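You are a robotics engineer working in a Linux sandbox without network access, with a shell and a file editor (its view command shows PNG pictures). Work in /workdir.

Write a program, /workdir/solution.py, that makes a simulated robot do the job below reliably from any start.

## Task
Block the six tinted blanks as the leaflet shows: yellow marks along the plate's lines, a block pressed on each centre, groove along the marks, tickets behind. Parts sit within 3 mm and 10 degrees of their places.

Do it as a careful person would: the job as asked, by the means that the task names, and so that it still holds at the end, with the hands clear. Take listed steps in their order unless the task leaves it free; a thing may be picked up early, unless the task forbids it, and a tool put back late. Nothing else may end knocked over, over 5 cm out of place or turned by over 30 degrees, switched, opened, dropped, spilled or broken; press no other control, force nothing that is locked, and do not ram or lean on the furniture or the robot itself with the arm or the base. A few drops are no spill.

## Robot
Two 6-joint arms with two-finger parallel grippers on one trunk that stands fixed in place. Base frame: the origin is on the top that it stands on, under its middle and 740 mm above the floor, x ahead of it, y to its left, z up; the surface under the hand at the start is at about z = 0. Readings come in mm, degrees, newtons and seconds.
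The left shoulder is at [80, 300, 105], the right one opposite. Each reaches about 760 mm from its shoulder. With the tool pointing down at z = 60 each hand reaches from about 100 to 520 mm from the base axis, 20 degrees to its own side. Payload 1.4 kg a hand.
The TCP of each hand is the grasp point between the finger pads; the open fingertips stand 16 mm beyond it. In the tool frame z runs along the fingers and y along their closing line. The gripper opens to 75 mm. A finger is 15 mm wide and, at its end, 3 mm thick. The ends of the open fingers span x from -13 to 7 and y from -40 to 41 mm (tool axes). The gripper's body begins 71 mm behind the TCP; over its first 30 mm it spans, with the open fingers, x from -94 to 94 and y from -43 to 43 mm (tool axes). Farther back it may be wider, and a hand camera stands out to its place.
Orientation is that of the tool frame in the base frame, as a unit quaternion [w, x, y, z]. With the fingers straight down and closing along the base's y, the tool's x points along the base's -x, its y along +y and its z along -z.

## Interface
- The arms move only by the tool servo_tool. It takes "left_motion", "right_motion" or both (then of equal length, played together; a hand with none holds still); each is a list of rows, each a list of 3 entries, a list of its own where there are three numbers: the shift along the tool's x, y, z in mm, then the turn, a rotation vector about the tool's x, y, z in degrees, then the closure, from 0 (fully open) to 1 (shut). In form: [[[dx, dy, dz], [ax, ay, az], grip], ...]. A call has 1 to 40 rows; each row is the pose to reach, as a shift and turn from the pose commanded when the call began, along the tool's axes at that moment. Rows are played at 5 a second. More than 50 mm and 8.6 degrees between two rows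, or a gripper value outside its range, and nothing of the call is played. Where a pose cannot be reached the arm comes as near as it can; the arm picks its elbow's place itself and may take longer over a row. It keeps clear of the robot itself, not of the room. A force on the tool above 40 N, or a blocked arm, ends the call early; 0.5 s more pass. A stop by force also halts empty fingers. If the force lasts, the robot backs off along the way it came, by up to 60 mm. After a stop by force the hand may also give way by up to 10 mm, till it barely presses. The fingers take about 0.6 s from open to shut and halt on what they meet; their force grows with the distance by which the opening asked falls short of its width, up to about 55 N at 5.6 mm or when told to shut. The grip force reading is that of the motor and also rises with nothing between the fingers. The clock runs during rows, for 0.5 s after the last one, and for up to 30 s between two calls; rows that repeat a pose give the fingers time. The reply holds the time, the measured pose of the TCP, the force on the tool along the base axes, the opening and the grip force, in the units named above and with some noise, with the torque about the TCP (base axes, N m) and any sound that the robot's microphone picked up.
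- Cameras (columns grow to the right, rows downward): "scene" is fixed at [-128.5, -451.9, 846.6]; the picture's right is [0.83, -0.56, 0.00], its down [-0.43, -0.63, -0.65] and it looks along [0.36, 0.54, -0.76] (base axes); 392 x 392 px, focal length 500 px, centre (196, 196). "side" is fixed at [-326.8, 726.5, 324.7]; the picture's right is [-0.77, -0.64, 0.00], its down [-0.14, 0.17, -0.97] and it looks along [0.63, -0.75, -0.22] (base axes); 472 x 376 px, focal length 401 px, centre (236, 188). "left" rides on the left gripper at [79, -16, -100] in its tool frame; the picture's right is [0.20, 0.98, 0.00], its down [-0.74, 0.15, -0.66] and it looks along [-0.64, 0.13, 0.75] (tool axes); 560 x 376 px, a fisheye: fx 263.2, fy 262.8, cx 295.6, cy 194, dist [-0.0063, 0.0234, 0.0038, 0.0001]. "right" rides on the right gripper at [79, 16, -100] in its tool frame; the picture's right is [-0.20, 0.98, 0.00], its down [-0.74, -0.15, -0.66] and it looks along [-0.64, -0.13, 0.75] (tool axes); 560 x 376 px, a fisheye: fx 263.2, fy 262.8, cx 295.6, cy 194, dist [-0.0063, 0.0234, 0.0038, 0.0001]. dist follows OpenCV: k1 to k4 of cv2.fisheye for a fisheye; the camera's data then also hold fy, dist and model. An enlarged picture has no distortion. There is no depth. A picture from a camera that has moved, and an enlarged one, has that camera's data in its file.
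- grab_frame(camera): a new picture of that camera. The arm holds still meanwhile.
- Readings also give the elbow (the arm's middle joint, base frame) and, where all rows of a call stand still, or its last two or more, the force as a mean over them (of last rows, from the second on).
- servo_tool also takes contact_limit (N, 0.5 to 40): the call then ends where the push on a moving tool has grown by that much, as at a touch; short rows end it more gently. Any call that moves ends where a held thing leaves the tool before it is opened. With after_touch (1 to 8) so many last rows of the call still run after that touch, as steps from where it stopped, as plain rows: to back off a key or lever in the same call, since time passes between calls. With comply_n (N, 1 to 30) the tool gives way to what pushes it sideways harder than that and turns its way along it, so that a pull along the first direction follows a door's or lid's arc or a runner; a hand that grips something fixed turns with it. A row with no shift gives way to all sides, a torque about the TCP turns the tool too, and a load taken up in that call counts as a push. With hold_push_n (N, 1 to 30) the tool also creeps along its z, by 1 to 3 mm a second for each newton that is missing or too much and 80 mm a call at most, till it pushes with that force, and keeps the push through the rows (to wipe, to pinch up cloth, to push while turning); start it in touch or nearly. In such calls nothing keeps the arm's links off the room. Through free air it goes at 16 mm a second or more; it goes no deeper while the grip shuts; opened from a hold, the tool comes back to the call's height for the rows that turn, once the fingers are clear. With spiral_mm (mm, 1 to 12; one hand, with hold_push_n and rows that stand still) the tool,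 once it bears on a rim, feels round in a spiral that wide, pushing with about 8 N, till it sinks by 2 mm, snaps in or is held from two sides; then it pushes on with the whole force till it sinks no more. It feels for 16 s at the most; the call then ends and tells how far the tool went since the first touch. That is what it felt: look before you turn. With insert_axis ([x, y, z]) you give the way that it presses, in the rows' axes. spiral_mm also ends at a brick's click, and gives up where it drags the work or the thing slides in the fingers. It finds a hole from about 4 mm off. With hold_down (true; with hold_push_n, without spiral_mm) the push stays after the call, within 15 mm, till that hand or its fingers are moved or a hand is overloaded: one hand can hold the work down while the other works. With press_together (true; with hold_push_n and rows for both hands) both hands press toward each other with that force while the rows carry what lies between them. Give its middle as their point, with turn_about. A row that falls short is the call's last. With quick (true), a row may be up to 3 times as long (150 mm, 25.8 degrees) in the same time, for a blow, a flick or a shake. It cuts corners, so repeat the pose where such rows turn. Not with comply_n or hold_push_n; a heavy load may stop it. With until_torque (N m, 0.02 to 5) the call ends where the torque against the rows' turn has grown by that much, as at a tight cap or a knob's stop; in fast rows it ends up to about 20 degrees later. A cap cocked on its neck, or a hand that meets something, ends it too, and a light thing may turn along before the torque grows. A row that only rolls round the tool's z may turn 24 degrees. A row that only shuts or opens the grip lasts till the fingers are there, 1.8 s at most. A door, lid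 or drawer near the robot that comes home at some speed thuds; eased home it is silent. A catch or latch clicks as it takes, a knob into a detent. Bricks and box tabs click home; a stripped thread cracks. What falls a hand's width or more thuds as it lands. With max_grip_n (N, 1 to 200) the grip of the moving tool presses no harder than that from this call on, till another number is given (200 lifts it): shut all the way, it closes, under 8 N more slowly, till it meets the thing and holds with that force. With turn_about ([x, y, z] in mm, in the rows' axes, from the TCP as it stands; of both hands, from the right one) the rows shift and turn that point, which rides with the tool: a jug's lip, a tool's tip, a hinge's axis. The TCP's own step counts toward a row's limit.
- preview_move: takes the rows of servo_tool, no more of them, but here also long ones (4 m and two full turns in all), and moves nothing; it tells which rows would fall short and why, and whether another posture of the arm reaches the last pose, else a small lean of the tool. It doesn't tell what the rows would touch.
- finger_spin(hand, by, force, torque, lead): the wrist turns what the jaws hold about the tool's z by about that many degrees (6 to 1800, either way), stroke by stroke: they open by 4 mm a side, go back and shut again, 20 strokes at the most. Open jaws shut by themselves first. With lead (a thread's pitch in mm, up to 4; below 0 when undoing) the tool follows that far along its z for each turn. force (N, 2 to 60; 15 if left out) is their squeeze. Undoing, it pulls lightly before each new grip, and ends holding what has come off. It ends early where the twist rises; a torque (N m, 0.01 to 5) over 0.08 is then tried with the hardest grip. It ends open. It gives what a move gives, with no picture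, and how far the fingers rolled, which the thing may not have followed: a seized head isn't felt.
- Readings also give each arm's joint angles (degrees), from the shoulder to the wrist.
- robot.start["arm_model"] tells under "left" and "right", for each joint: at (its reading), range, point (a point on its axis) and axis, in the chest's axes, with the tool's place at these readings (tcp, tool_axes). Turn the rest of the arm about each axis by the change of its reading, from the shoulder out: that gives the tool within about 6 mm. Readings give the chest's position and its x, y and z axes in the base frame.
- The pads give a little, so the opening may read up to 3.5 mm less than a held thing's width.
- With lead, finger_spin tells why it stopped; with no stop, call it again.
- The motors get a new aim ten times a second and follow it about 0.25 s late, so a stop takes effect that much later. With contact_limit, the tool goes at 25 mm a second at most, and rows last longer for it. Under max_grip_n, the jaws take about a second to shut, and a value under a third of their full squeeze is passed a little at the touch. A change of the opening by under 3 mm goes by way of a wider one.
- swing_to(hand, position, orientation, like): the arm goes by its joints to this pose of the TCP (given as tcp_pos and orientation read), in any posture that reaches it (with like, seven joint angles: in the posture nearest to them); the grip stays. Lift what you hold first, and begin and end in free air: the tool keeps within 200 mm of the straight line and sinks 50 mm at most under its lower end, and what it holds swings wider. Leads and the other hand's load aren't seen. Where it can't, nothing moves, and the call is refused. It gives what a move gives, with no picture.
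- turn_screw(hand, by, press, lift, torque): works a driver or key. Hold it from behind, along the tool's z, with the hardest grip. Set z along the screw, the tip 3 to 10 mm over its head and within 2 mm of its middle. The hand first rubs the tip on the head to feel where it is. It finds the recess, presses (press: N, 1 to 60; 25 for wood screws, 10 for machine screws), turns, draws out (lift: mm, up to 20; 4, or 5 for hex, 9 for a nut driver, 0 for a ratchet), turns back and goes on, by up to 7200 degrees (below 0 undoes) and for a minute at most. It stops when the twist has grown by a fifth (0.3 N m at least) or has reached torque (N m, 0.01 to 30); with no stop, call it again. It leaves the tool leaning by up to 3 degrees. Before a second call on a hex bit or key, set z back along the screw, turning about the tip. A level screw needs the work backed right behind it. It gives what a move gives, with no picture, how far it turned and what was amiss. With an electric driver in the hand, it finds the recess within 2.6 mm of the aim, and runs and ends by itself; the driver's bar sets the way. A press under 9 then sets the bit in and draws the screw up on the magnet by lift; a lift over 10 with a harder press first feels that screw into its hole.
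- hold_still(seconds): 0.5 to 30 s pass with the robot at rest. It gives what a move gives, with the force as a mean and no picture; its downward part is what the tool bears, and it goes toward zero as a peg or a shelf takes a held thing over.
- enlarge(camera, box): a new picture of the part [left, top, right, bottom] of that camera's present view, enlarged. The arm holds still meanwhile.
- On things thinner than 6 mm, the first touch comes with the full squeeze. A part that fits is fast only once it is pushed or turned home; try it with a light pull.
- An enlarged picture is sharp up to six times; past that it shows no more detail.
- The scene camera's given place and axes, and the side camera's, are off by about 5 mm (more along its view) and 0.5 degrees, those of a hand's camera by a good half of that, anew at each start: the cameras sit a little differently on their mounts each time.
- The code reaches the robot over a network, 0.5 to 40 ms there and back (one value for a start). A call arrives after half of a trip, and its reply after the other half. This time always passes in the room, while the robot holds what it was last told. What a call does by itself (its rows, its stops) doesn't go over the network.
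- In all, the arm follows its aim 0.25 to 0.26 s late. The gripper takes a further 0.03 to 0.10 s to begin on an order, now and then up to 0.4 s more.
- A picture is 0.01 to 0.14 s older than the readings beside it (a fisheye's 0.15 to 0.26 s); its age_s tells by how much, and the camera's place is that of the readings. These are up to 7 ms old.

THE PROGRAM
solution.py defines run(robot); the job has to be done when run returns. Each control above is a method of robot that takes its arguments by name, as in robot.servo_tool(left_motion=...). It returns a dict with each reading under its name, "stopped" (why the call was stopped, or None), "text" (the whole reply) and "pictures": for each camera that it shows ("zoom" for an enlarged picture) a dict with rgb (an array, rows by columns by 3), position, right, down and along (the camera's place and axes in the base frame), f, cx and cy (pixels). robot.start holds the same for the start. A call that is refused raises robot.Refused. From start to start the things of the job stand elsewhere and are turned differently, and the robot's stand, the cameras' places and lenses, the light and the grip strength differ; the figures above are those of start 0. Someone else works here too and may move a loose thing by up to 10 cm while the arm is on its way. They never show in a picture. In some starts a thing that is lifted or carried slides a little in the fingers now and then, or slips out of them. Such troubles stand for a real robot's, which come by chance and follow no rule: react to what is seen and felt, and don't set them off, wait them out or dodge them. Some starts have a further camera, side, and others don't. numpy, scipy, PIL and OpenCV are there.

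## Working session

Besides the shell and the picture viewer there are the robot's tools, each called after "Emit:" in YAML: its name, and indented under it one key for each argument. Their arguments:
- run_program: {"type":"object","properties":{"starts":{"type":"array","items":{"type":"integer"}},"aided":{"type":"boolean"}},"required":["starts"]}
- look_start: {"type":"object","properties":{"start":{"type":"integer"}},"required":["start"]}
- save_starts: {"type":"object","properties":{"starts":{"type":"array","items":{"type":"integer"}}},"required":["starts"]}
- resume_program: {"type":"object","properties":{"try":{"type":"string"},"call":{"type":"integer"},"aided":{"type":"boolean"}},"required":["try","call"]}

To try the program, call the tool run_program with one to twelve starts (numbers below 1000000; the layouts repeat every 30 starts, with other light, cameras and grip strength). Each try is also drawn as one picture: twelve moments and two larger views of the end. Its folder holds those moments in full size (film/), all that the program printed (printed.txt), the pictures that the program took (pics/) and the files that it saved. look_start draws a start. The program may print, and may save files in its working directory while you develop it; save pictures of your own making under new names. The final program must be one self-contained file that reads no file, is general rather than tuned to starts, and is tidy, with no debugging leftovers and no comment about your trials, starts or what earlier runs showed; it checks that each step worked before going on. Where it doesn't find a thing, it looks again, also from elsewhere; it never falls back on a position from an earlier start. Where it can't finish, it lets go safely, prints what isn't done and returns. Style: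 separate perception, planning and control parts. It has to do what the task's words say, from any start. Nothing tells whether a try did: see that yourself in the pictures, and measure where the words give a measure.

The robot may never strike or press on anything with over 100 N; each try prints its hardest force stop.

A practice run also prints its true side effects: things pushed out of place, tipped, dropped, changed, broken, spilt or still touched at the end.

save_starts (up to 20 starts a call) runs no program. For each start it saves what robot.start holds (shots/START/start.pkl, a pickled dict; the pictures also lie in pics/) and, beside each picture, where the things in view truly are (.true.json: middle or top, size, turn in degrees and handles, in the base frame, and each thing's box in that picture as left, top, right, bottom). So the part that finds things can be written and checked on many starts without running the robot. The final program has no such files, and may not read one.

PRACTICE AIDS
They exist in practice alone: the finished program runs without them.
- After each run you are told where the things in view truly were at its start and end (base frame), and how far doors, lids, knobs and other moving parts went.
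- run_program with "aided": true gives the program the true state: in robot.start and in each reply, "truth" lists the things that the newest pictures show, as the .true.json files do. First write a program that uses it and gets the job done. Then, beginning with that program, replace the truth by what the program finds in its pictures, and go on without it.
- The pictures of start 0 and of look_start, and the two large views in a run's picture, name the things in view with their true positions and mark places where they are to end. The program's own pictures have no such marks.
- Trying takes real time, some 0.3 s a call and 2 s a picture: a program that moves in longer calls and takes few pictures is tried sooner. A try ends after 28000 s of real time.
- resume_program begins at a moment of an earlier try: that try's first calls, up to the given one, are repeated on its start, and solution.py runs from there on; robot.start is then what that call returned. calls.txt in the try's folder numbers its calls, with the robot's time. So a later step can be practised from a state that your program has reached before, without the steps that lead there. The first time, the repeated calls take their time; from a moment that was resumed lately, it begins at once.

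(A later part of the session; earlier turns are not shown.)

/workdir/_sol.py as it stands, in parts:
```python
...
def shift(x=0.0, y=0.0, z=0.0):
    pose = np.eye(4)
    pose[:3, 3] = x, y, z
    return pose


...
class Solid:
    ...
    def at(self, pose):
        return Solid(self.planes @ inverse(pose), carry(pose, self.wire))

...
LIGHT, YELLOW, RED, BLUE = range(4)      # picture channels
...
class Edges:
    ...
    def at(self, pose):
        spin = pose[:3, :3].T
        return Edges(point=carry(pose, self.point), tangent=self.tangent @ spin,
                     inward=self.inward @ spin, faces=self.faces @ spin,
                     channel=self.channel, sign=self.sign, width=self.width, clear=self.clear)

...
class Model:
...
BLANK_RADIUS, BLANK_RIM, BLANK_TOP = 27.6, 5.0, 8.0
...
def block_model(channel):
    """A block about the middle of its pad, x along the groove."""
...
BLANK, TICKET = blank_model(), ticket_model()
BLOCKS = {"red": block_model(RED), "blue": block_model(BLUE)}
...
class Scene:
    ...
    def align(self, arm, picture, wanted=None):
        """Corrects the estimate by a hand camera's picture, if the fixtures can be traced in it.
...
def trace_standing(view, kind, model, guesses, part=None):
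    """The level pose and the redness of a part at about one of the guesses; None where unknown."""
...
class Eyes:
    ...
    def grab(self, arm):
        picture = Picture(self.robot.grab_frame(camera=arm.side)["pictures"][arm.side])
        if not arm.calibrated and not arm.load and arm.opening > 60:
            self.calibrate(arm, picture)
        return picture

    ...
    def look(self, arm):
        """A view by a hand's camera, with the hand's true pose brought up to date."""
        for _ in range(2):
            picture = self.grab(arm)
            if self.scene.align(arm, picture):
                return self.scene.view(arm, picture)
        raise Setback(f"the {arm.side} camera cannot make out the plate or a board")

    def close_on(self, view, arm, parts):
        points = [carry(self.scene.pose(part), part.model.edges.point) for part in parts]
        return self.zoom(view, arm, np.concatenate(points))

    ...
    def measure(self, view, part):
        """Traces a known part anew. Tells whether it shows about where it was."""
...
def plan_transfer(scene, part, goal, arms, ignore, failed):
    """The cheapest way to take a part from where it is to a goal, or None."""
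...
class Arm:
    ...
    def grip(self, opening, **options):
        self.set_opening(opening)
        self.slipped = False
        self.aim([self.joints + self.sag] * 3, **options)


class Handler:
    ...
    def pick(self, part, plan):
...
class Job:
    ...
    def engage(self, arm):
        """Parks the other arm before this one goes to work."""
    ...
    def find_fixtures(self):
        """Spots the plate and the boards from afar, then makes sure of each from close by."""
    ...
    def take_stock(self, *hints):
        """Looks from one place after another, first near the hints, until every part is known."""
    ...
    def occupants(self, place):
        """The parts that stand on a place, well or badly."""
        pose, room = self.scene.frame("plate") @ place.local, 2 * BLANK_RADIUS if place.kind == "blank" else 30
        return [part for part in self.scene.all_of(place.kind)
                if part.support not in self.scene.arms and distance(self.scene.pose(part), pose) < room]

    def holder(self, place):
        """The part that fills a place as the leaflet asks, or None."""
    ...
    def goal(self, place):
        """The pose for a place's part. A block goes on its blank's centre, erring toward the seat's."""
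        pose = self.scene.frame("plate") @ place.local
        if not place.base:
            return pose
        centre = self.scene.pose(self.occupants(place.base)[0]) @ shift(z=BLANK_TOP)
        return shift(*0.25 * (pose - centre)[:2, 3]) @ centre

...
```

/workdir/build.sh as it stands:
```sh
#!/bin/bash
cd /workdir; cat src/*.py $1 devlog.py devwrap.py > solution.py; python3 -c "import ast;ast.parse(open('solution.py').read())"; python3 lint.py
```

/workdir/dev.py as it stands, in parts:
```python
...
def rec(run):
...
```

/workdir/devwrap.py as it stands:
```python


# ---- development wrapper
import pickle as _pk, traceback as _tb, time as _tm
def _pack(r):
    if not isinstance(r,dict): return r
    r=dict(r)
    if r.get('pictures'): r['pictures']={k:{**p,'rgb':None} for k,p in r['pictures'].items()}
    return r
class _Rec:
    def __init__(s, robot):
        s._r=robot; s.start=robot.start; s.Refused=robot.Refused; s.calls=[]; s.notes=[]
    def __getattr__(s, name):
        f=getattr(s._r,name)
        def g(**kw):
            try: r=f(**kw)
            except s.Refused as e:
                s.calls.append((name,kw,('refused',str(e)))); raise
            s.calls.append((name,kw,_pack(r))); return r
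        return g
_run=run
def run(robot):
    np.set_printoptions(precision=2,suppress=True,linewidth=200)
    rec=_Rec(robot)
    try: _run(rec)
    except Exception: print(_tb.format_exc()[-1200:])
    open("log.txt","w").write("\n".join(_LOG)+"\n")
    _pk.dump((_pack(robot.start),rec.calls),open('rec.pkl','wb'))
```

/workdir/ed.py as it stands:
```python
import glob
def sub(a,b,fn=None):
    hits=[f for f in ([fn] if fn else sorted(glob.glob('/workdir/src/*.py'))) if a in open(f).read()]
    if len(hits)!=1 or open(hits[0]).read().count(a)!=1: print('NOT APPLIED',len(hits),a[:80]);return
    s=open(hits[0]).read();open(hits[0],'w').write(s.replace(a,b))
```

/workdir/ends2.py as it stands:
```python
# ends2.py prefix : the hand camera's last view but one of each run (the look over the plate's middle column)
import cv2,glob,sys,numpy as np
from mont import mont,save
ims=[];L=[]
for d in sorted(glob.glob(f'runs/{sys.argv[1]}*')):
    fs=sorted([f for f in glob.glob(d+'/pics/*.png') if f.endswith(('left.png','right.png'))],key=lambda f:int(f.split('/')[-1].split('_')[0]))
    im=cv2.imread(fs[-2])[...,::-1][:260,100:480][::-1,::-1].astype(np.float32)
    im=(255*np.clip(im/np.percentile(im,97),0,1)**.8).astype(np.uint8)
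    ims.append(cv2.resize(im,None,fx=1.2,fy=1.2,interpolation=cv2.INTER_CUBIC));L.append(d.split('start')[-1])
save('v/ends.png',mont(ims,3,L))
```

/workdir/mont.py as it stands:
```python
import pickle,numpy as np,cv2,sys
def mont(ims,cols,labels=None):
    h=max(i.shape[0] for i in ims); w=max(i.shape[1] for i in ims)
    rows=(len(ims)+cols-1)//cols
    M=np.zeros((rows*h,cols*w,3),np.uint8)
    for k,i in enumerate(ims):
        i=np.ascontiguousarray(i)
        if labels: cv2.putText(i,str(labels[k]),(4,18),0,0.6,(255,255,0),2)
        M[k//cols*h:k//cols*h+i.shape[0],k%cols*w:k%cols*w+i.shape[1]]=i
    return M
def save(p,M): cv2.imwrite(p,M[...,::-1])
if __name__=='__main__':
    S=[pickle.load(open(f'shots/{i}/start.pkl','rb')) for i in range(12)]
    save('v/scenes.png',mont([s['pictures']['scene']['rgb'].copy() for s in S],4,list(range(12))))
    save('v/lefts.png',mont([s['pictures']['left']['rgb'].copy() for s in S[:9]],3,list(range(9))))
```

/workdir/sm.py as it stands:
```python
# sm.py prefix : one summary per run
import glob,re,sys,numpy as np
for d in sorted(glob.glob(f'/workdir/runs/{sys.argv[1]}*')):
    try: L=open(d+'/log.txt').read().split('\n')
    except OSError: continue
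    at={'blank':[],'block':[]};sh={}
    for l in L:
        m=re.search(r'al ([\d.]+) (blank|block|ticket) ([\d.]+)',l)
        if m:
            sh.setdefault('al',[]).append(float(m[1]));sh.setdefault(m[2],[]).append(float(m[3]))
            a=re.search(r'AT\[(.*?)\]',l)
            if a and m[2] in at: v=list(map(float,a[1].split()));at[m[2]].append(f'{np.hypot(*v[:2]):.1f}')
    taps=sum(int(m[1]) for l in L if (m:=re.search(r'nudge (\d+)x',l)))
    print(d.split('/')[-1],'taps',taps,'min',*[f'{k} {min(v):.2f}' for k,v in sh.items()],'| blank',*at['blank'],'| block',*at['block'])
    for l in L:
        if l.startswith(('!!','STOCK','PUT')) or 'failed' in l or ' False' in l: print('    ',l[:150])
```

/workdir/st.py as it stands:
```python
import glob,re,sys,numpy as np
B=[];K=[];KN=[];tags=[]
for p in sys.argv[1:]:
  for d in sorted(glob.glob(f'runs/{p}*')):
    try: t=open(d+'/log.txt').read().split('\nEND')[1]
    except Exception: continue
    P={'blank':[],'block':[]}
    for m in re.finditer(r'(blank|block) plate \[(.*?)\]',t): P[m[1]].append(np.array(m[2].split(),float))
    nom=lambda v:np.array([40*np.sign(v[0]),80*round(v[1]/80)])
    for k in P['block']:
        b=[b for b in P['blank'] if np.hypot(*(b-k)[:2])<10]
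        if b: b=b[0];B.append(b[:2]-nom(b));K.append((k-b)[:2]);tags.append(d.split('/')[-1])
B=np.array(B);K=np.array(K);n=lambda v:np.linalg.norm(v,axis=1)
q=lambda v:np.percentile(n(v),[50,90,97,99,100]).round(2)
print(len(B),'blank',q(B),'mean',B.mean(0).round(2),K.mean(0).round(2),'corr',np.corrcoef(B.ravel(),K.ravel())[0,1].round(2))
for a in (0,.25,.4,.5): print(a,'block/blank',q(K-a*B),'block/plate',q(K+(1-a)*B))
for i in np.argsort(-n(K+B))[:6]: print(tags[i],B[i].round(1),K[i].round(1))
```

```bash
cd /workdir && python3 sm.py 032 | cut -c1-220 && python3 ends2.py 032; python3 st.py 032; grep -B22 -A22 "!! setback" runs/032_start219/log.txt | cut -c1-170
```

```text
032_start211 taps 59 min al 0.68 blank 0.79 block 0.87 ticket 0.75 | blank 0.6 0.9 0.9 0.4 0.4 0.7 | block 0.2 1.3 0.4 0.9 0.4 1.1
032_start215 taps 93 min al 0.73 blank 0.83 block 0.78 ticket 0.77 | blank 0.3 1.0 0.9 0.3 0.2 0.5 | block 0.1 0.6 1.3 0.4 1.1 0.4
     STOCK #27 ['ticket'] []
032_start216 taps 100 min al 0.65 blank 0.84 block 0.84 ticket 0.76 | blank 0.9 1.0 1.1 1.4 1.1 1.0 | block 1.0 0.3 0.7 0.6 1.0 0.2
     STOCK #30 ['ticket'] []
032_start217 taps 136 min al 0.62 blank 0.84 block 0.79 ticket 0.65 | blank 1.1 1.3 1.3 0.9 1.2 0.8 | block 0.1 1.2 0.9 0.7 1.1 0.5
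     STOCK #31 ['ticket'] []
032_start219 taps 37 min al 0.63 blank 0.83 block 0.81 ticket 0.69 | blank 1.6 0.4 1.4 0.6 0.9 1.4 | block 0.7 0.4 0.5 0.0 0.2
     !! setback #387 the left arm stopped: stopped in row 3 (left hand): the held thing left the tool; the commanded pose is now the measured one
     STOCK #389 ['block'] [390 264]
032_start220 taps 49 min al 0.69 blank 0.84 block 0.76 ticket 0.71 | blank 1.0 1.2 0.9 0.9 1.0 0.4 | block 0.4 0.3 1.5 0.4 1.4 0.5
     STOCK #30 ['ticket'] []
032_start221 taps 40 min al 0.72 blank 0.85 block 0.76 ticket 0.70 | blank 0.9 0.9 0.8 1.1 0.7 1.3 | block 0.6 1.0 0.7 0.9 0.4 1.2
032_start222 taps 154 min al 0.69 blank 0.82 block 0.70 ticket 0.81 | blank 2.3 0.9 0.8 1.2 1.4 0.9 | block 0.7 2.2 0.9 0.6 0.9 1.2
032_start225 taps 95 min al 0.67 blank 0.84 block 0.72 ticket 0.62 | blank 1.3 1.0 0.5 0.9 0.7 0.3 | block 0.8 0.3 0.4 0.4 1.1 1.5
032_start227 taps 35 min al 0.62 blank 0.80 block 0.80 ticket 0.72 | blank 1.2 1.0 0.5 1.3 0.8 1.1 | block 0.5 0.4 0.6 1.2 0.4 0.6
     STOCK #30 ['ticket'] []
032_start228 taps 40 min al 0.74 blank 0.82 block 0.80 ticket 0.74 | blank 0.4 0.9 0.5 0.1 0.2 1.0 | block 0.5 1.7 0.1 0.1 0.9 0.4
032_start230 taps 66 min al 0.70 blank 0.75 block 0.70 ticket 0.76 | blank 1.1 1.1 0.1 1.4 0.7 0.9 | block 0.5 0.4 1.7 1.2 0.5 0.8
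72 blank [0.92 1.33 1.48 1.57 1.66] mean [-0.46 -0.01] [0.1  0.06] corr -0.13
0 block/blank [0.6  1.14 1.45 1.97 3.05] block/plate [0.9  1.7  1.9  2.28 2.48]
0.25 block/blank [0.63 1.36 1.61 2.11 3.2 ] block/plate [0.78 1.46 1.68 2.11 2.62]
0.4 block/blank [0.68 1.5  1.74 2.23 3.29] block/plate [0.69 1.36 1.61 2.02 2.7 ]
0.5 block/blank [0.71 1.59 1.85 2.3  3.36] block/plate [0.67 1.27 1.58 1.96 2.76]
032_start219 [-0.7  0. ] [ 2.6 -1.6]
032_start225 [1.3 0.5] [0.1 1.2]
032_start211 [-0.6 -0.9] [-0.7 -0.5]
032_start222 [0.2 1.2] [0.  0.6]
032_start230 [-0.8  0.5] [0.8 1.3]
032_start227 [-1.4  0.1] [-0.3  0.1]
   #327 al 0.69 block 0.93 hand[-0.2 0.4 3.5 -0.3 -0.3 0.2]
    nudge 1x [-1.2 0.0 0.1] -> [-0.2 0.2 0.1]
   #332 al 0.67 block 0.95 hand[0.3 0.3 0.2 -0.4 -0.3 -0.1]
   #336 al 0.71 block 1.00 w13.5 held[0.0 0.1 11.9]
   #339 al 0.93 block 0.98 miss[-0.3 0.3 27.2 -0.2 -0.1 -0.4] F[2 -2 2]
    poise [38 23 90 64 90 -106]
   #342 al 0.98 block 1.00 miss[-1.2 -1.3 12.6 -1.7 0.8 -0.1] F[2 -2 1]
    nudge 1x [-0.6 -0.0 -0.0] -> [-0.1 -0.1 -0.0]
   #345 al 0.97 block 1.00 miss[-1.4 -1.8 12.7 -1.9 0.8 0.1] F[-2 0 -1]
  #347 push 24 [0.2 -0.3 21.9]
   #353 al 0.88 block 0.95 AT[-0.0 -0.2 -1.2]
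PICK #353 blue block left lean 0 cost 0.9 [151 -101 9] sag [-0.1 -0.2 -0.2 0.0 0.1 0.1] fr [0.2 0.6 0.6 0.6 0.2 0.3]
   #357 al 0.86 block 0.87 hand[2.4 3.1 25.8 0.3 -0.4 -2.8]
   #361 al 0.82 block 0.94 hand[-0.3 0.2 5.9 0.2 -0.7 -0.9]
    nudge 1x [-1.2 -0.5 -0.6] -> [-0.8 -0.8 -0.6]
   #368 al 0.82 block 0.92 hand[-0.5 0.6 -3.2 0.3 0.6 -0.6]
    nudge 0x [-0.1 -0.0 -0.4] -> [-0.1 -0.0 -0.4]
   #373 al 0.80 block 0.93 hand[-0.4 0.3 -0.5 0.3 0.2 -0.5]
   #377 al 0.85 block 1.00 w13.5 held[-0.3 0.0 11.3]
   #381 al 0.84 block 0.98 miss[-0.8 -0.9 31.5 0.3 -0.2 -0.1] F[1 -1 1]
    poise [14 18 98 62 92 -69]
   #384 al 0.93 block 1.00 miss[-1.2 -4.0 14.7 -2.2 0.4 -0.4] F[2 -2 0]
!! setback #387 the left arm stopped: stopped in row 3 (left hand): the held thing left the tool; the commanded pose is now the measured one
STOCK #389 ['block'] [390 264]
  id #392 block [388 264 30] blue 0.00 1.00
  id #393 ticket [446 105 10] NO 0.21
PICK #393 grey ticket left lean 0 cost 0.0 [389 450 8] sag [-0.1 -0.1 -0.2 0.0 0.1 -0.0] fr [0.2 0.7 0.6 0.6 0.2 0.3]
   #397 al 0.73 ticket 1.00 hand[-0.9 1.3 26.4 -0.3 -0.4 -0.1]
   #400 al 0.71 ticket 0.92 hand[-0.5 1.4 2.5 -0.0 -0.4 -0.1]
    nudge 1x [-0.3 -1.5 -0.1] -> [-0.1 -0.4 -0.1]
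   #406 al 0.69 ticket 0.92 hand[-0.4 0.1 -2.1 -0.5 0.5 -0.2]
   #410 al 0.72 ticket 0.84 d[1.6 0.5 0.6 0.8 -2.9 0.3] w0.3 held[-0.9 0.0 4.8]
   #413 al 0.85 ticket 1.00 d[-1.2 0.3 3.6 -0.2 3.0 -0.1] miss[-6.3 -2.9 34.2 -0.5 2.6 -0.2] F[3 -0 1]
    poise [2 27 82 70 94 84]
   #416 al 0.84 ticket 0.96 miss[-0.5 1.3 22.4 1.5 3.1 -0.2] F[4 1 1]
   #419 al 0.87 ticket 1.00 d[1.6 0.5 0.4 0.5 -1.6 -0.0] miss[-0.4 -0.8 12.6 -0.1 2.7 -0.0] F[-2 -0 1]
   #422 al 0.86 ticket 0.96 d[1.4 0.4 1.9 0.1 -0.4 0.2] miss[-0.5 0.4 -0.4 0.1 -0.0 0.3] F[1 1 4]
   #426 al 0.87 ticket 0.90 AT[0.0 0.0 0.0]
PICK #426 brown ticket left lean 0 cost 0.0 [424 451 8] sag [-0.1 -0.1 0.1 -0.3 0.0 0.1] fr [0.2 0.7 0.6 0.6 0.2 0.3]
   #429 al 0.70 ticket 0.91 hand[-0.7 1.9 26.6 0.1 -0.5 -0.2]
   #432 al 0.70 ticket 0.69 hand[-0.3 1.7 1.2 -0.1 -0.4 -0.1]
   #436 al 0.72 ticket 0.95 w0.4 held[0.6 0.0 8.1]
   #439 al 0.87 ticket 1.00 d[1.1 0.1 3.9 -0.2 0.7 -0.0] miss[-0.9 -1.7 31.9 -0.7 0.2 0.5] F[3 1 0]
    poise [13 29 77 73 94 95]
   #442 al 0.86 ticket 0.96 d[0.9 0.3 2.8 -0.1 0.2 -0.2] miss[0.0 1.3 20.9 0.8 2.3 0.1] F[5 0 1]
```

View /workdir/v/ends.png

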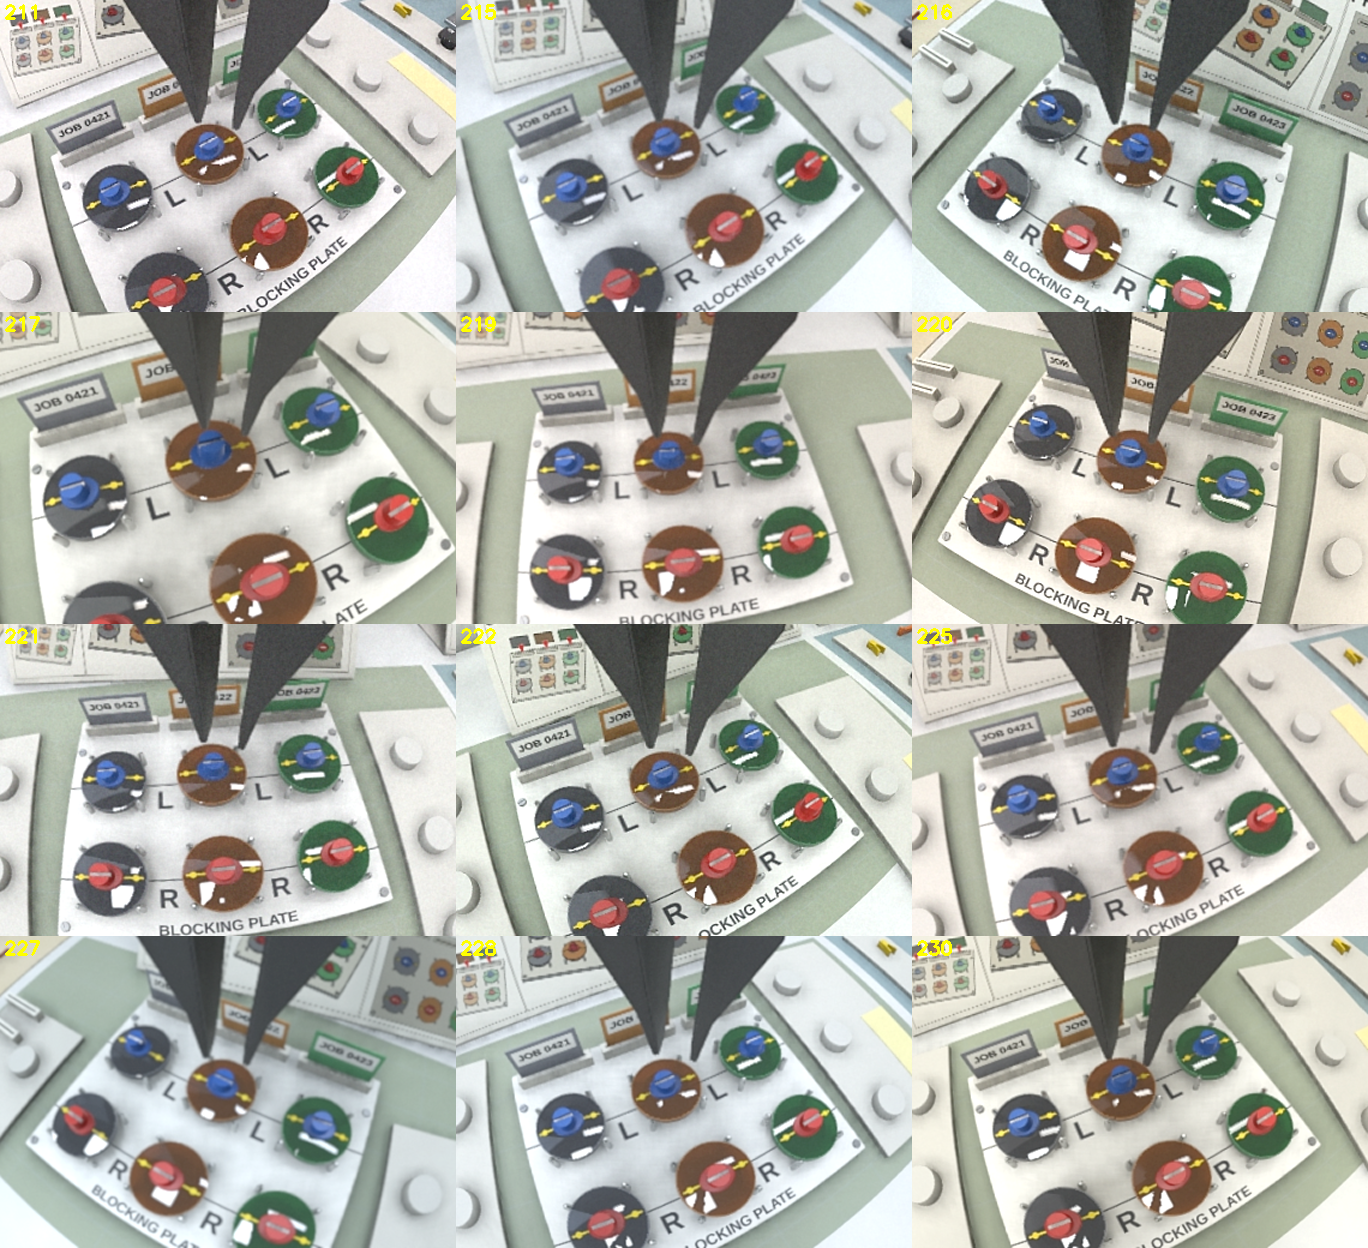

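```bash
cd /workdir && cat tx.py; python3 tx.py 032_start219 382 392; sed -n 380,394p runs/032_start219/calls.txt | cut -c1-200; python3 - <<'E'
from dev import *
import glob
S,C=rec('032_start219')
ims=[];L=[]
for i in range(376,394):
    r=C[i-1][2]
    for k,p in (r.get('pictures') or {}).items():
        ims.append(cv2.resize(p['rgb'],(int(p['rgb'].shape[1]*376/p['rgb'].shape[0]),376)));L.append(f'{i} {k}')
print(L)
save('v/o1.png',mont(ims[-6:],3,L[-6:]))
E
```

```text
# tx.py run first last : short raw replies
from dev import *
S,C=rec(sys.argv[1])
for i in range(int(sys.argv[2]),int(sys.argv[3])+1):
    n,k,r=C[i-1]
    if n!='servo_tool': continue
    s='left' if 'left_motion' in k else 'right'
    print(i,r['time'],r[s+'_tcp_pos'],r[s+'_joint angles'],r[s+'_grip_width'],r[s+'_gripper_force'],r[s+'_contact_force'],r[s+'_torque'],[ (a,b) for a,b in r.items() if not a.startswith(('left','right','chest')) and a not in('time','text','pictures') and b])
    if len(sys.argv)>4: print(np.array([a+b for a,b,c in k[s+'_motion']])[[0,1,2,-1]])
382 427.0 [402.6, 261.2, 66.4] [14.1, 17.7, 0.0, 97.7, 62.2, 91.5, -68.6] 13.5 49.5 [1.9, -1.8, 0.1] [0.0, 0.05, 0.04] []
385 428.6 [401.2, 261.4, 66.7] [14.0, 17.7, 0.0, 97.6, 62.6, 91.5, -68.6] 13.5 49.7 [-0.9, 0.1, -0.7] [0.03, -0.05, 0.03] []
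386 429.8 [402.8, 261.2, 67.1] [14.1, 17.7, 0.0, 97.6, 62.2, 91.7, -68.6] 14.1 0.1 [0.6, -0.5, -0.2] [-0.02, 0.0, 0.01] []
387 431.0 [401.8, 261.1, 66.9] [14.2, 17.7, 0.0, 97.5, 62.4, 91.7, -68.6] 0.0 38.6 [-0.7, -0.9, -0.5] [-0.05, -0.08, 0.0] [('stopped', 'stopped in row 3 (left hand): the held thing left the tool; the commanded pose is now the measured one'), ('stopped in row 3 (left hand)', 'the held thing left the tool; the commanded pose is now the measured one')]
388 432.1 [401.8, 261.2, 67.0] [14.1, 17.7, 0.0, 97.5, 62.5, 91.7, -68.6] 28.0 0.2 [-1.3, 0.5, -1.5] [-0.01, -0.03, -0.01] []
389 433.2 [401.3, 261.6, 92.1] [14.1, 16.9, 0.0, 92.8, 68.2, 91.7, -68.6] 28.0 0.1 [1.8, 0.0, -1.6] [-0.01, 0.0, -0.02] []
390 436.8 [368.1, 255.6, 144.1] [9.7, 18.4, 0.0, 78.8, 82.5, 91.7, -4.3] 28.0 0.0 [-3.2, 0.6, -1.6] [-0.09, -0.05, 0.02] []
380 424.8 s grab_frame
381 425.3 s enlarge
382 427.0 s servo_tool
383 427.1 s grab_frame
384 427.3 s enlarge
385 428.6 s servo_tool
386 429.8 s servo_tool
387 431.0 s servo_tool
388 432.1 s servo_tool
389 433.2 s servo_tool
390 436.8 s servo_tool
391 436.9 s grab_frame
392 437.2 s enlarge
393 437.9 s enlarge
394 443.7 s servo_tool
['376 left', '377 zoom', '380 left', '381 zoom', '383 left', '384 zoom', '391 left', '392 zoom', '393 zoom']
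```

View /workdir/v/o1.png

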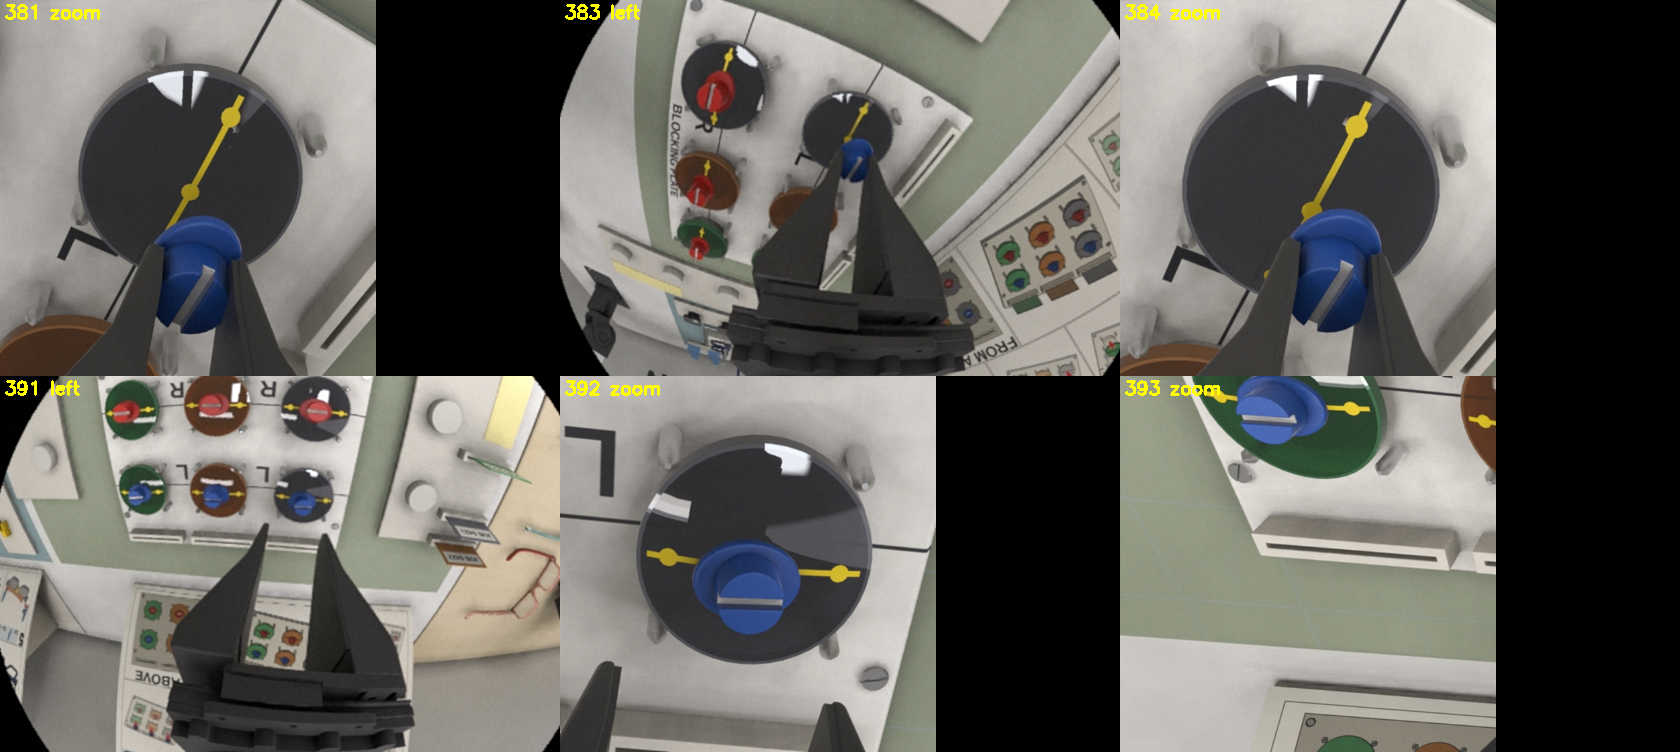

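```bash
cd /workdir && cat > x8.py <<'E'

def run(robot):
    job=Job(robot);sc=job.scene
    job.left.grip(75)
    job.find_fixtures();job.take_stock()
    place=job.steps[2][0];part=job.occupants(place)[0];base=job.holder(place.base)
    plan=plan_transfer(sc,part,job.goal(place),[job.left],[base],[])
    job.engage(plan.arm);arm=plan.arm
    job.handler.pick(part,plan)
    v=job.eyes.look(arm);c=job.eyes.close_on(v,arm,[part,base])
    print('blank still there',job.eyes.measure(c,base),base.local[:3,3])
E
./build.sh x8.py
```

```text
unused globals [] unused methods []
```

Emit:
resume_program:
  try: "032_start219"
  call: 390

```text
start 219: the program ran to its end; ended at 437 s after 0 calls; force stops 0; side effects: none; picture: runs/033_start219/film.png
truly, at the start (base frame, mm): tinted blank middle [208.0, 379.0, 24.0], turned -53.0 degrees; edging block middle [191.0, 456.0, 16.0], turned -88.0 degrees; tinted blank middle [349.0, -35.0, 24.0], turned -143.0 degrees; edging block middle [160.0, -103.0, 16.0], turned -93.0 degrees; job ticket middle [393.0, 450.0, 33.0], turned -88.0 degrees; tinted blank middle [179.0, -27.0, 24.0], turned -13.0 degrees; edging block middle [236.0, 457.0, 16.0], turned -88.0 degrees; tinted blank middle [293.0, 382.0, 24.0], turned -113.0 degrees; edging block middle [205.0, -105.0, 16.0], turned -93.0 degrees; job ticket middle [428.0, 451.0, 33.0], turned -88.0 degrees; tinted blank middle [378.0, 384.0, 24.0], turned -28.0 degrees; edging block middle [281.0, 459.0, 16.0], turned -88.0 degrees; tinted blank middle [264.0, -31.0, 24.0], turned -73.0 degrees; edging block middle [245.0, -93.0, 16.0], turned -103.0 degrees; job ticket middle [323.0, 448.0, 33.0], turned -88.0 degrees; left frame hinge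 middle [366.0, -316.0, 42.0], turned to 0.0 degrees (shut 0.0, open 80.0)
truly, at the end (base frame, mm): tinted blank middle [312.0, 265.0, 26.0], turned -90.0 degrees; edging block middle [312.0, 265.0, 36.0], turned -90.0 degrees; tinted blank middle [392.0, 265.0, 26.0], turned -90.0 degrees; edging block middle [394.0, 264.0, 36.0], turned -88.0 degrees; job ticket middle [393.0, 450.0, 33.0], turned -88.0 degrees; tinted blank middle [392.0, 185.0, 26.0], turned 90.0 degrees; edging block middle [311.0, 185.0, 36.0], turned -91.0 degrees; tinted blank middle [312.0, 185.0, 26.0], turned -91.0 degrees; edging block middle [393.0, 185.0, 36.0], turned -90.0 degrees; job ticket middle [428.0, 451.0, 33.0], turned -88.0 degrees; tinted blank middle [312.0, 105.0, 26.0], turned -91.0 degrees; edging block middle [312.0, 106.0, 36.0], turned -91.0 degrees; tinted blank middle [392.0, 104.0, 26.0], turned -90.0 degrees; edging block middle [392.0, 105.0, 36.0], turned -90.0 degrees; job ticket middle [321.0, 448.0, 33.0], turned -88.0 degrees; right frame hinge middle [366.0, -454.0, 42.0], turned to 0.0 degrees (shut 0.0, open 80.0)
truly, parts that move: left frame hinge turns from 0 (shut) to 80 (open) degrees: 0 at the start, 0 to 0 on the way, 0 at the end; teal right temple turns from 0 (shut) to 89 (open) degrees: 0 at the start, 0 to 0 on the way, 0 at the end; right frame hinge turns from 0 (shut) to 80 (open) degrees: 0 at the start, 0 to 0 on the way, 0 at the end
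Traceback (most recent call last):
  File "solution.py", line 2103, in run
    try: _run(rec)
         ~~~~^^^^^
  File "solution.py", line 2012, in run
    job=Job(robot);sc=job.scene
  File "solution.py", line 1801, in __init__
    self.left, self.right = self.arms = [Arm(robot, side, self.scene) for side in ("left", "right")]
                                         ~~~^^^^^^^^^^^^^^^^^^^^^^^^^
  File "solution.py", line 1435, in __init__
    @ Picture(robot.start["pictures"][side]).pose)
              ~~~~~~~~~~~~~~~~~~~~~~~^^^^^^
KeyError: 'left'
```

```bash
cd /workdir && cat > xr.py <<'E'

def _prime(robot):
    S=dict(robot.start);S['pictures']={}
    for side in ('left','right'):
        r=robot.servo_tool(**{side+'_motion':[[[0,0,0],[0,0,0],0.0]]*4})
    for side in ('left','right'):
        g=robot.grab_frame(camera=side);S['pictures'][side]=g['pictures'][side]
    S.update({k:v for k,v in r.items() if k!='pictures'})
    robot.start=S
E
sed -i 's/    job=Job(robot);sc=job.scene/    _prime(robot);job=Job(robot);sc=job.scene/; /job.left.grip(75)/d' x8.py; ./build.sh "xr.py x8.py"
```

```text
unused globals [] unused methods []
```

Emit:
resume_program:
  try: "032_start219"
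  call: 390

```text
start 219: the program ran to its end; ended at 564 s after 121 calls; force stops 0; side effects: none; picture: runs/034_start219/film.png
truly, at the start (base frame, mm): tinted blank middle [208.0, 379.0, 24.0], turned -53.0 degrees; edging block middle [191.0, 456.0, 16.0], turned -88.0 degrees; tinted blank middle [349.0, -35.0, 24.0], turned -143.0 degrees; edging block middle [160.0, -103.0, 16.0], turned -93.0 degrees; job ticket middle [393.0, 450.0, 33.0], turned -88.0 degrees; tinted blank middle [179.0, -27.0, 24.0], turned -13.0 degrees; edging block middle [236.0, 457.0, 16.0], turned -88.0 degrees; tinted blank middle [293.0, 382.0, 24.0], turned -113.0 degrees; edging block middle [205.0, -105.0, 16.0], turned -93.0 degrees; job ticket middle [428.0, 451.0, 33.0], turned -88.0 degrees; tinted blank middle [378.0, 384.0, 24.0], turned -28.0 degrees; edging block middle [281.0, 459.0, 16.0], turned -88.0 degrees; tinted blank middle [264.0, -31.0, 24.0], turned -73.0 degrees; edging block middle [245.0, -93.0, 16.0], turned -103.0 degrees; job ticket middle [323.0, 448.0, 33.0], turned -88.0 degrees; left frame hinge middle [366.0, -316.0, 42.0], turned to 0.0 degrees (shut 0.0, open 80.0)
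truly, at the end (base frame, mm): tinted blank middle [312.0, 265.0, 26.0], turned -90.0 degrees; edging block middle [312.0, 265.0, 36.0], turned -90.0 degrees; tinted blank middle [392.0, 265.0, 26.0], turned -90.0 degrees; edging block middle [394.0, 264.0, 36.0], turned -88.0 degrees; job ticket middle [393.0, 450.0, 33.0], turned -88.0 degrees; tinted blank middle [392.0, 185.0, 26.0], turned 90.0 degrees; edging block middle [311.0, 185.0, 36.0], turned -91.0 degrees; tinted blank middle [312.0, 185.0, 26.0], turned -91.0 degrees; edging block middle [393.0, 185.0, 36.0], turned -90.0 degrees; job ticket middle [428.0, 451.0, 33.0], turned -88.0 degrees; tinted blank middle [312.0, 105.0, 26.0], turned -91.0 degrees; edging block middle [312.0, 106.0, 36.0], turned -91.0 degrees; tinted blank middle [392.0, 104.0, 26.0], turned -90.0 degrees; edging block middle [392.0, 105.0, 36.0], turned -90.0 degrees; job ticket middle [321.0, 448.0, 33.0], turned -88.0 degrees; blank board middle [272.0, -65.0, 10.0], turned -93.0 degrees
truly, parts that move: left frame hinge turns from 0 (shut) to 80 (open) degrees: 0 at the start, 0 to 0 on the way, 0 at the end; right frame hinge turns from 0 (shut) to 80 (open) degrees: 0 at the start, 0 to 0 on the way, 0 at the end
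Traceback (most recent call last):
  File "solution.py", line 2111, in run
    try: _run(rec)
         ~~~~^^^^^
  File "solution.py", line 2024, in run
    plan=plan_transfer(sc,part,job.goal(place),[job.left],[base],[])
                               ~~~~~~~~^^^^^^^
  File "solution.py", line 1897, in goal
    centre = self.scene.pose(self.occupants(place.base)[0]) @ shift(z=BLANK_TOP)
                             ~~~~~~~~~~~~~~~~~~~~~~~~~~^^^
IndexError: list index out of range
```

```bash
cd /workdir && cut -c1-120 runs/034_start219/log.txt | head -90
```

```text
cal left True [-0.9 1.5 -1.0 -0.1 -0.1 -0.2] 1.00
anchor #9 plate True al 0.66 [357 182 -9] [351.2 174.3 -7.4]
anchor #11 left board True al 0.70 [291 374 -6] [297.1 380.7 0.7]
  id #13 blank [177 534 0] NO 0.00
  id #14 blank [314 264 22] NO 0.60
  id #15 blank [388 264 22] NO 0.64
  id #16 block [317 263 22] red 0.00 0.72
  id #17 block [399 260 22] blue 0.00 0.77
  id #18 ticket [327 446 8] green -0.47 0.99
  id #19 ticket [398 447 8] grey -0.04 1.00
  id #20 ticket [433 447 8] brown 0.31 1.00
cal right True [0.1 1.7 2.9 -0.2 -0.1 -0.2] 0.92
anchor #24 right board True al 0.71 [253 -32 -3] [272.4 -33.4 -3.2]
  id #26 blank [306 -207 0] NO 0.06
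  id #27 blank [335 105 10] NO 0.42
  id #28 blank [384 -211 0] NO 0.06
  id #29 blank [399 95 22] NO 0.56
  id #30 blank [413 109 10] NO 0.53
STOCK #30 ['blank', 'block'] []
  id #33 blank [306 105 22] NO 0.56
  id #34 blank [309 182 22] NO 0.49
  id #35 blank [309 255 22] NO 0.11
  id #36 blank [383 101 22] NO 0.60
  id #37 blank [386 178 22] NO 0.55
  id #38 blank [390 255 22] NO 0.63
  id #39 block [310 107 22] red 0.00 0.70
  id #40 block [310 186 22] NO 0.65
  id #41 block [389 103 22] NO 0.68
  id #42 block [393 183 22] blue 0.00 0.73
  id #43 ticket [455 260 10] NO 0.32
  id #44 ticket [448 100 10] NO 0.28
  id #49 blank [188 543 0] NO 0.00
  id #50 blank [313 265 22] grey -0.02 0.72
  id #51 blank [390 265 22] NO 0.61
  id #52 blank [477 462 0] NO 0.25
  id #56 blank [288 -218 0] NO 0.00
  id #57 blank [359 -226 0] NO 0.00
  id #60 blank [390 105 22] NO 0.57
  id #61 blank [394 186 22] NO 0.63
  id #62 blank [397 267 22] NO 0.59
  id #63 blank [605 85 0] NO 0.00
  id #64 blank [605 122 0] NO 0.00
  id #65 blank [609 156 0] NO 0.00
  id #66 block [603 99 0] NO 0.00
  id #67 block [392 104 22] blue 0.00 0.80
  id #68 ticket [456 264 10] NO 0.21
  id #69 ticket [453 185 10] NO 0.23
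  id #72 blank [396 266 22] NO 0.65
  id #73 blank [431 447 8] NO 0.20
  id #74 ticket [456 264 10] NO 0.21
  id #77 blank [280 -219 0] NO 0.00
  id #80 blank [312 109 22] green -0.41 0.75
  id #81 blank [312 189 22] NO 0.57
  id #82 blank [383 109 22] green -0.37 0.79
  id #83 blank [386 186 22] NO 0.65
  id #84 blank [389 264 22] NO 0.63
  id #85 block [313 188 22] red 0.00 0.75
  id #88 blank [174 541 0] NO 0.00
  id #89 blank [388 265 22] NO 0.65
  id #93 blank [46 -214 0] NO 0.00
  id #94 blank [288 -221 0] NO 0.00
  id #95 blank [366 -218 0] NO 0.00
  id #98 blank [318 193 22] brown 0.36 0.77
  id #99 blank [392 186 22] NO 0.65
  id #100 blank [396 263 22] NO 0.60
  id #101 ticket [454 183 10] NO 0.18
  id #104 blank [189 544 0] NO 0.00
  id #105 blank [460 455 0] NO 0.12
  id #108 blank [393 180 22] NO 0.67
  id #111 blank [396 186 22] brown 0.35 0.70
  id #112 ticket [454 184 10] NO 0.18
  id #113 ticket [451 104 10] NO 0.27
  id #116 blank [397 266 22] NO 0.64
  id #117 ticket [456 263 10] NO 0.35
  id #120 blank [278 -221 0] NO 0.00
  id #121 blank [353 -225 0] NO 0.00
```

```bash
cd /workdir && python3 - <<'E'
from ed import sub
sub('''BLOCKS = {"red": block_model(RED), "blue": block_model(BLUE)}
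''','''BLOCKS = {"red": block_model(RED), "blue": block_model(BLUE)}
BLOCKED_BLANK = Model(BLANK.edges, BLANK.solids + [solid.at(shift(z=BLANK_TOP)) for solid in BLOCKS["red"].solids])
''')
sub('''        pose, redness = trace_standing(close, kind, model, guesses)
        if redness is None or self.is_known''','''        pose, redness = trace_standing(close, kind, model, guesses)
        if pose is None and kind == "blank":
            pose, redness = trace_standing(close, kind, BLOCKED_BLANK, guesses)
        if redness is None or self.is_known''')
sub('''        """Adds a fixture to the scene, if it can be made out near a point."""
        picture = self.grab(arm)
''','''        """Makes out a fixture where it is known to be, or else near a point. Tells whether it did."""
        picture = self.grab(arm)
        if name in self.scene.fixtures and self.scene.align(arm, picture, name):
            return True
''')
E
./build.sh "xr.py x8.py"
```

```text
unused globals [] unused methods []
```

Emit:
resume_program:
  try: "032_start219"
  call: 390

```text
start 219: the program ran to its end; ended at 495 s after 55 calls; force stops 0; side effects: bl blue is still touched; picture: runs/035_start219/film.png
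truly, at the start (base frame, mm): tinted blank middle [208.0, 379.0, 24.0], turned -53.0 degrees; edging block middle [191.0, 456.0, 16.0], turned -88.0 degrees; tinted blank middle [349.0, -35.0, 24.0], turned -143.0 degrees; edging block middle [160.0, -103.0, 16.0], turned -93.0 degrees; job ticket middle [393.0, 450.0, 33.0], turned -88.0 degrees; tinted blank middle [179.0, -27.0, 24.0], turned -13.0 degrees; edging block middle [236.0, 457.0, 16.0], turned -88.0 degrees; tinted blank middle [293.0, 382.0, 24.0], turned -113.0 degrees; edging block middle [205.0, -105.0, 16.0], turned -93.0 degrees; job ticket middle [428.0, 451.0, 33.0], turned -88.0 degrees; tinted blank middle [378.0, 384.0, 24.0], turned -28.0 degrees; edging block middle [281.0, 459.0, 16.0], turned -88.0 degrees; tinted blank middle [264.0, -31.0, 24.0], turned -73.0 degrees; edging block middle [245.0, -93.0, 16.0], turned -103.0 degrees; job ticket middle [323.0, 448.0, 33.0], turned -88.0 degrees; left frame hinge middle [366.0, -316.0, 42.0], turned to 0.0 degrees (shut 0.0, open 80.0)
truly, at the end (base frame, mm): tinted blank middle [312.0, 265.0, 26.0], turned -90.0 degrees; edging block middle [312.0, 265.0, 36.0], turned -90.0 degrees; tinted blank middle [392.0, 265.0, 26.0], turned -90.0 degrees; edging block middle [393.0, 263.0, 60.0], turned -89.0 degrees; job ticket middle [393.0, 450.0, 33.0], turned -88.0 degrees; tinted blank middle [392.0, 185.0, 26.0], turned 90.0 degrees; edging block middle [311.0, 185.0, 36.0], turned -91.0 degrees; tinted blank middle [312.0, 185.0, 26.0], turned -91.0 degrees; edging block middle [393.0, 185.0, 36.0], turned -90.0 degrees; job ticket middle [428.0, 451.0, 33.0], turned -88.0 degrees; tinted blank middle [312.0, 105.0, 26.0],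 turned -91.0 degrees; edging block middle [312.0, 106.0, 36.0], turned -91.0 degrees; tinted blank middle [392.0, 104.0, 26.0], turned -90.0 degrees; edging block middle [392.0, 105.0, 36.0], turned -90.0 degrees; job ticket middle [321.0, 448.0, 33.0], turned -88.0 degrees; blank board middle [302.0, 416.0, 11.0], turned -88.0 degrees
truly, parts that move: left frame hinge turns from 0 (shut) to 80 (open) degrees: 0 at the start, 0 to 0 on the way, 0 at the end; right frame hinge turns from 0 (shut) to 80 (open) degrees: 0 at the start, 0 to 0 on the way, 0 at the end
blank still there True [38.68 80.63 22.  ]
```

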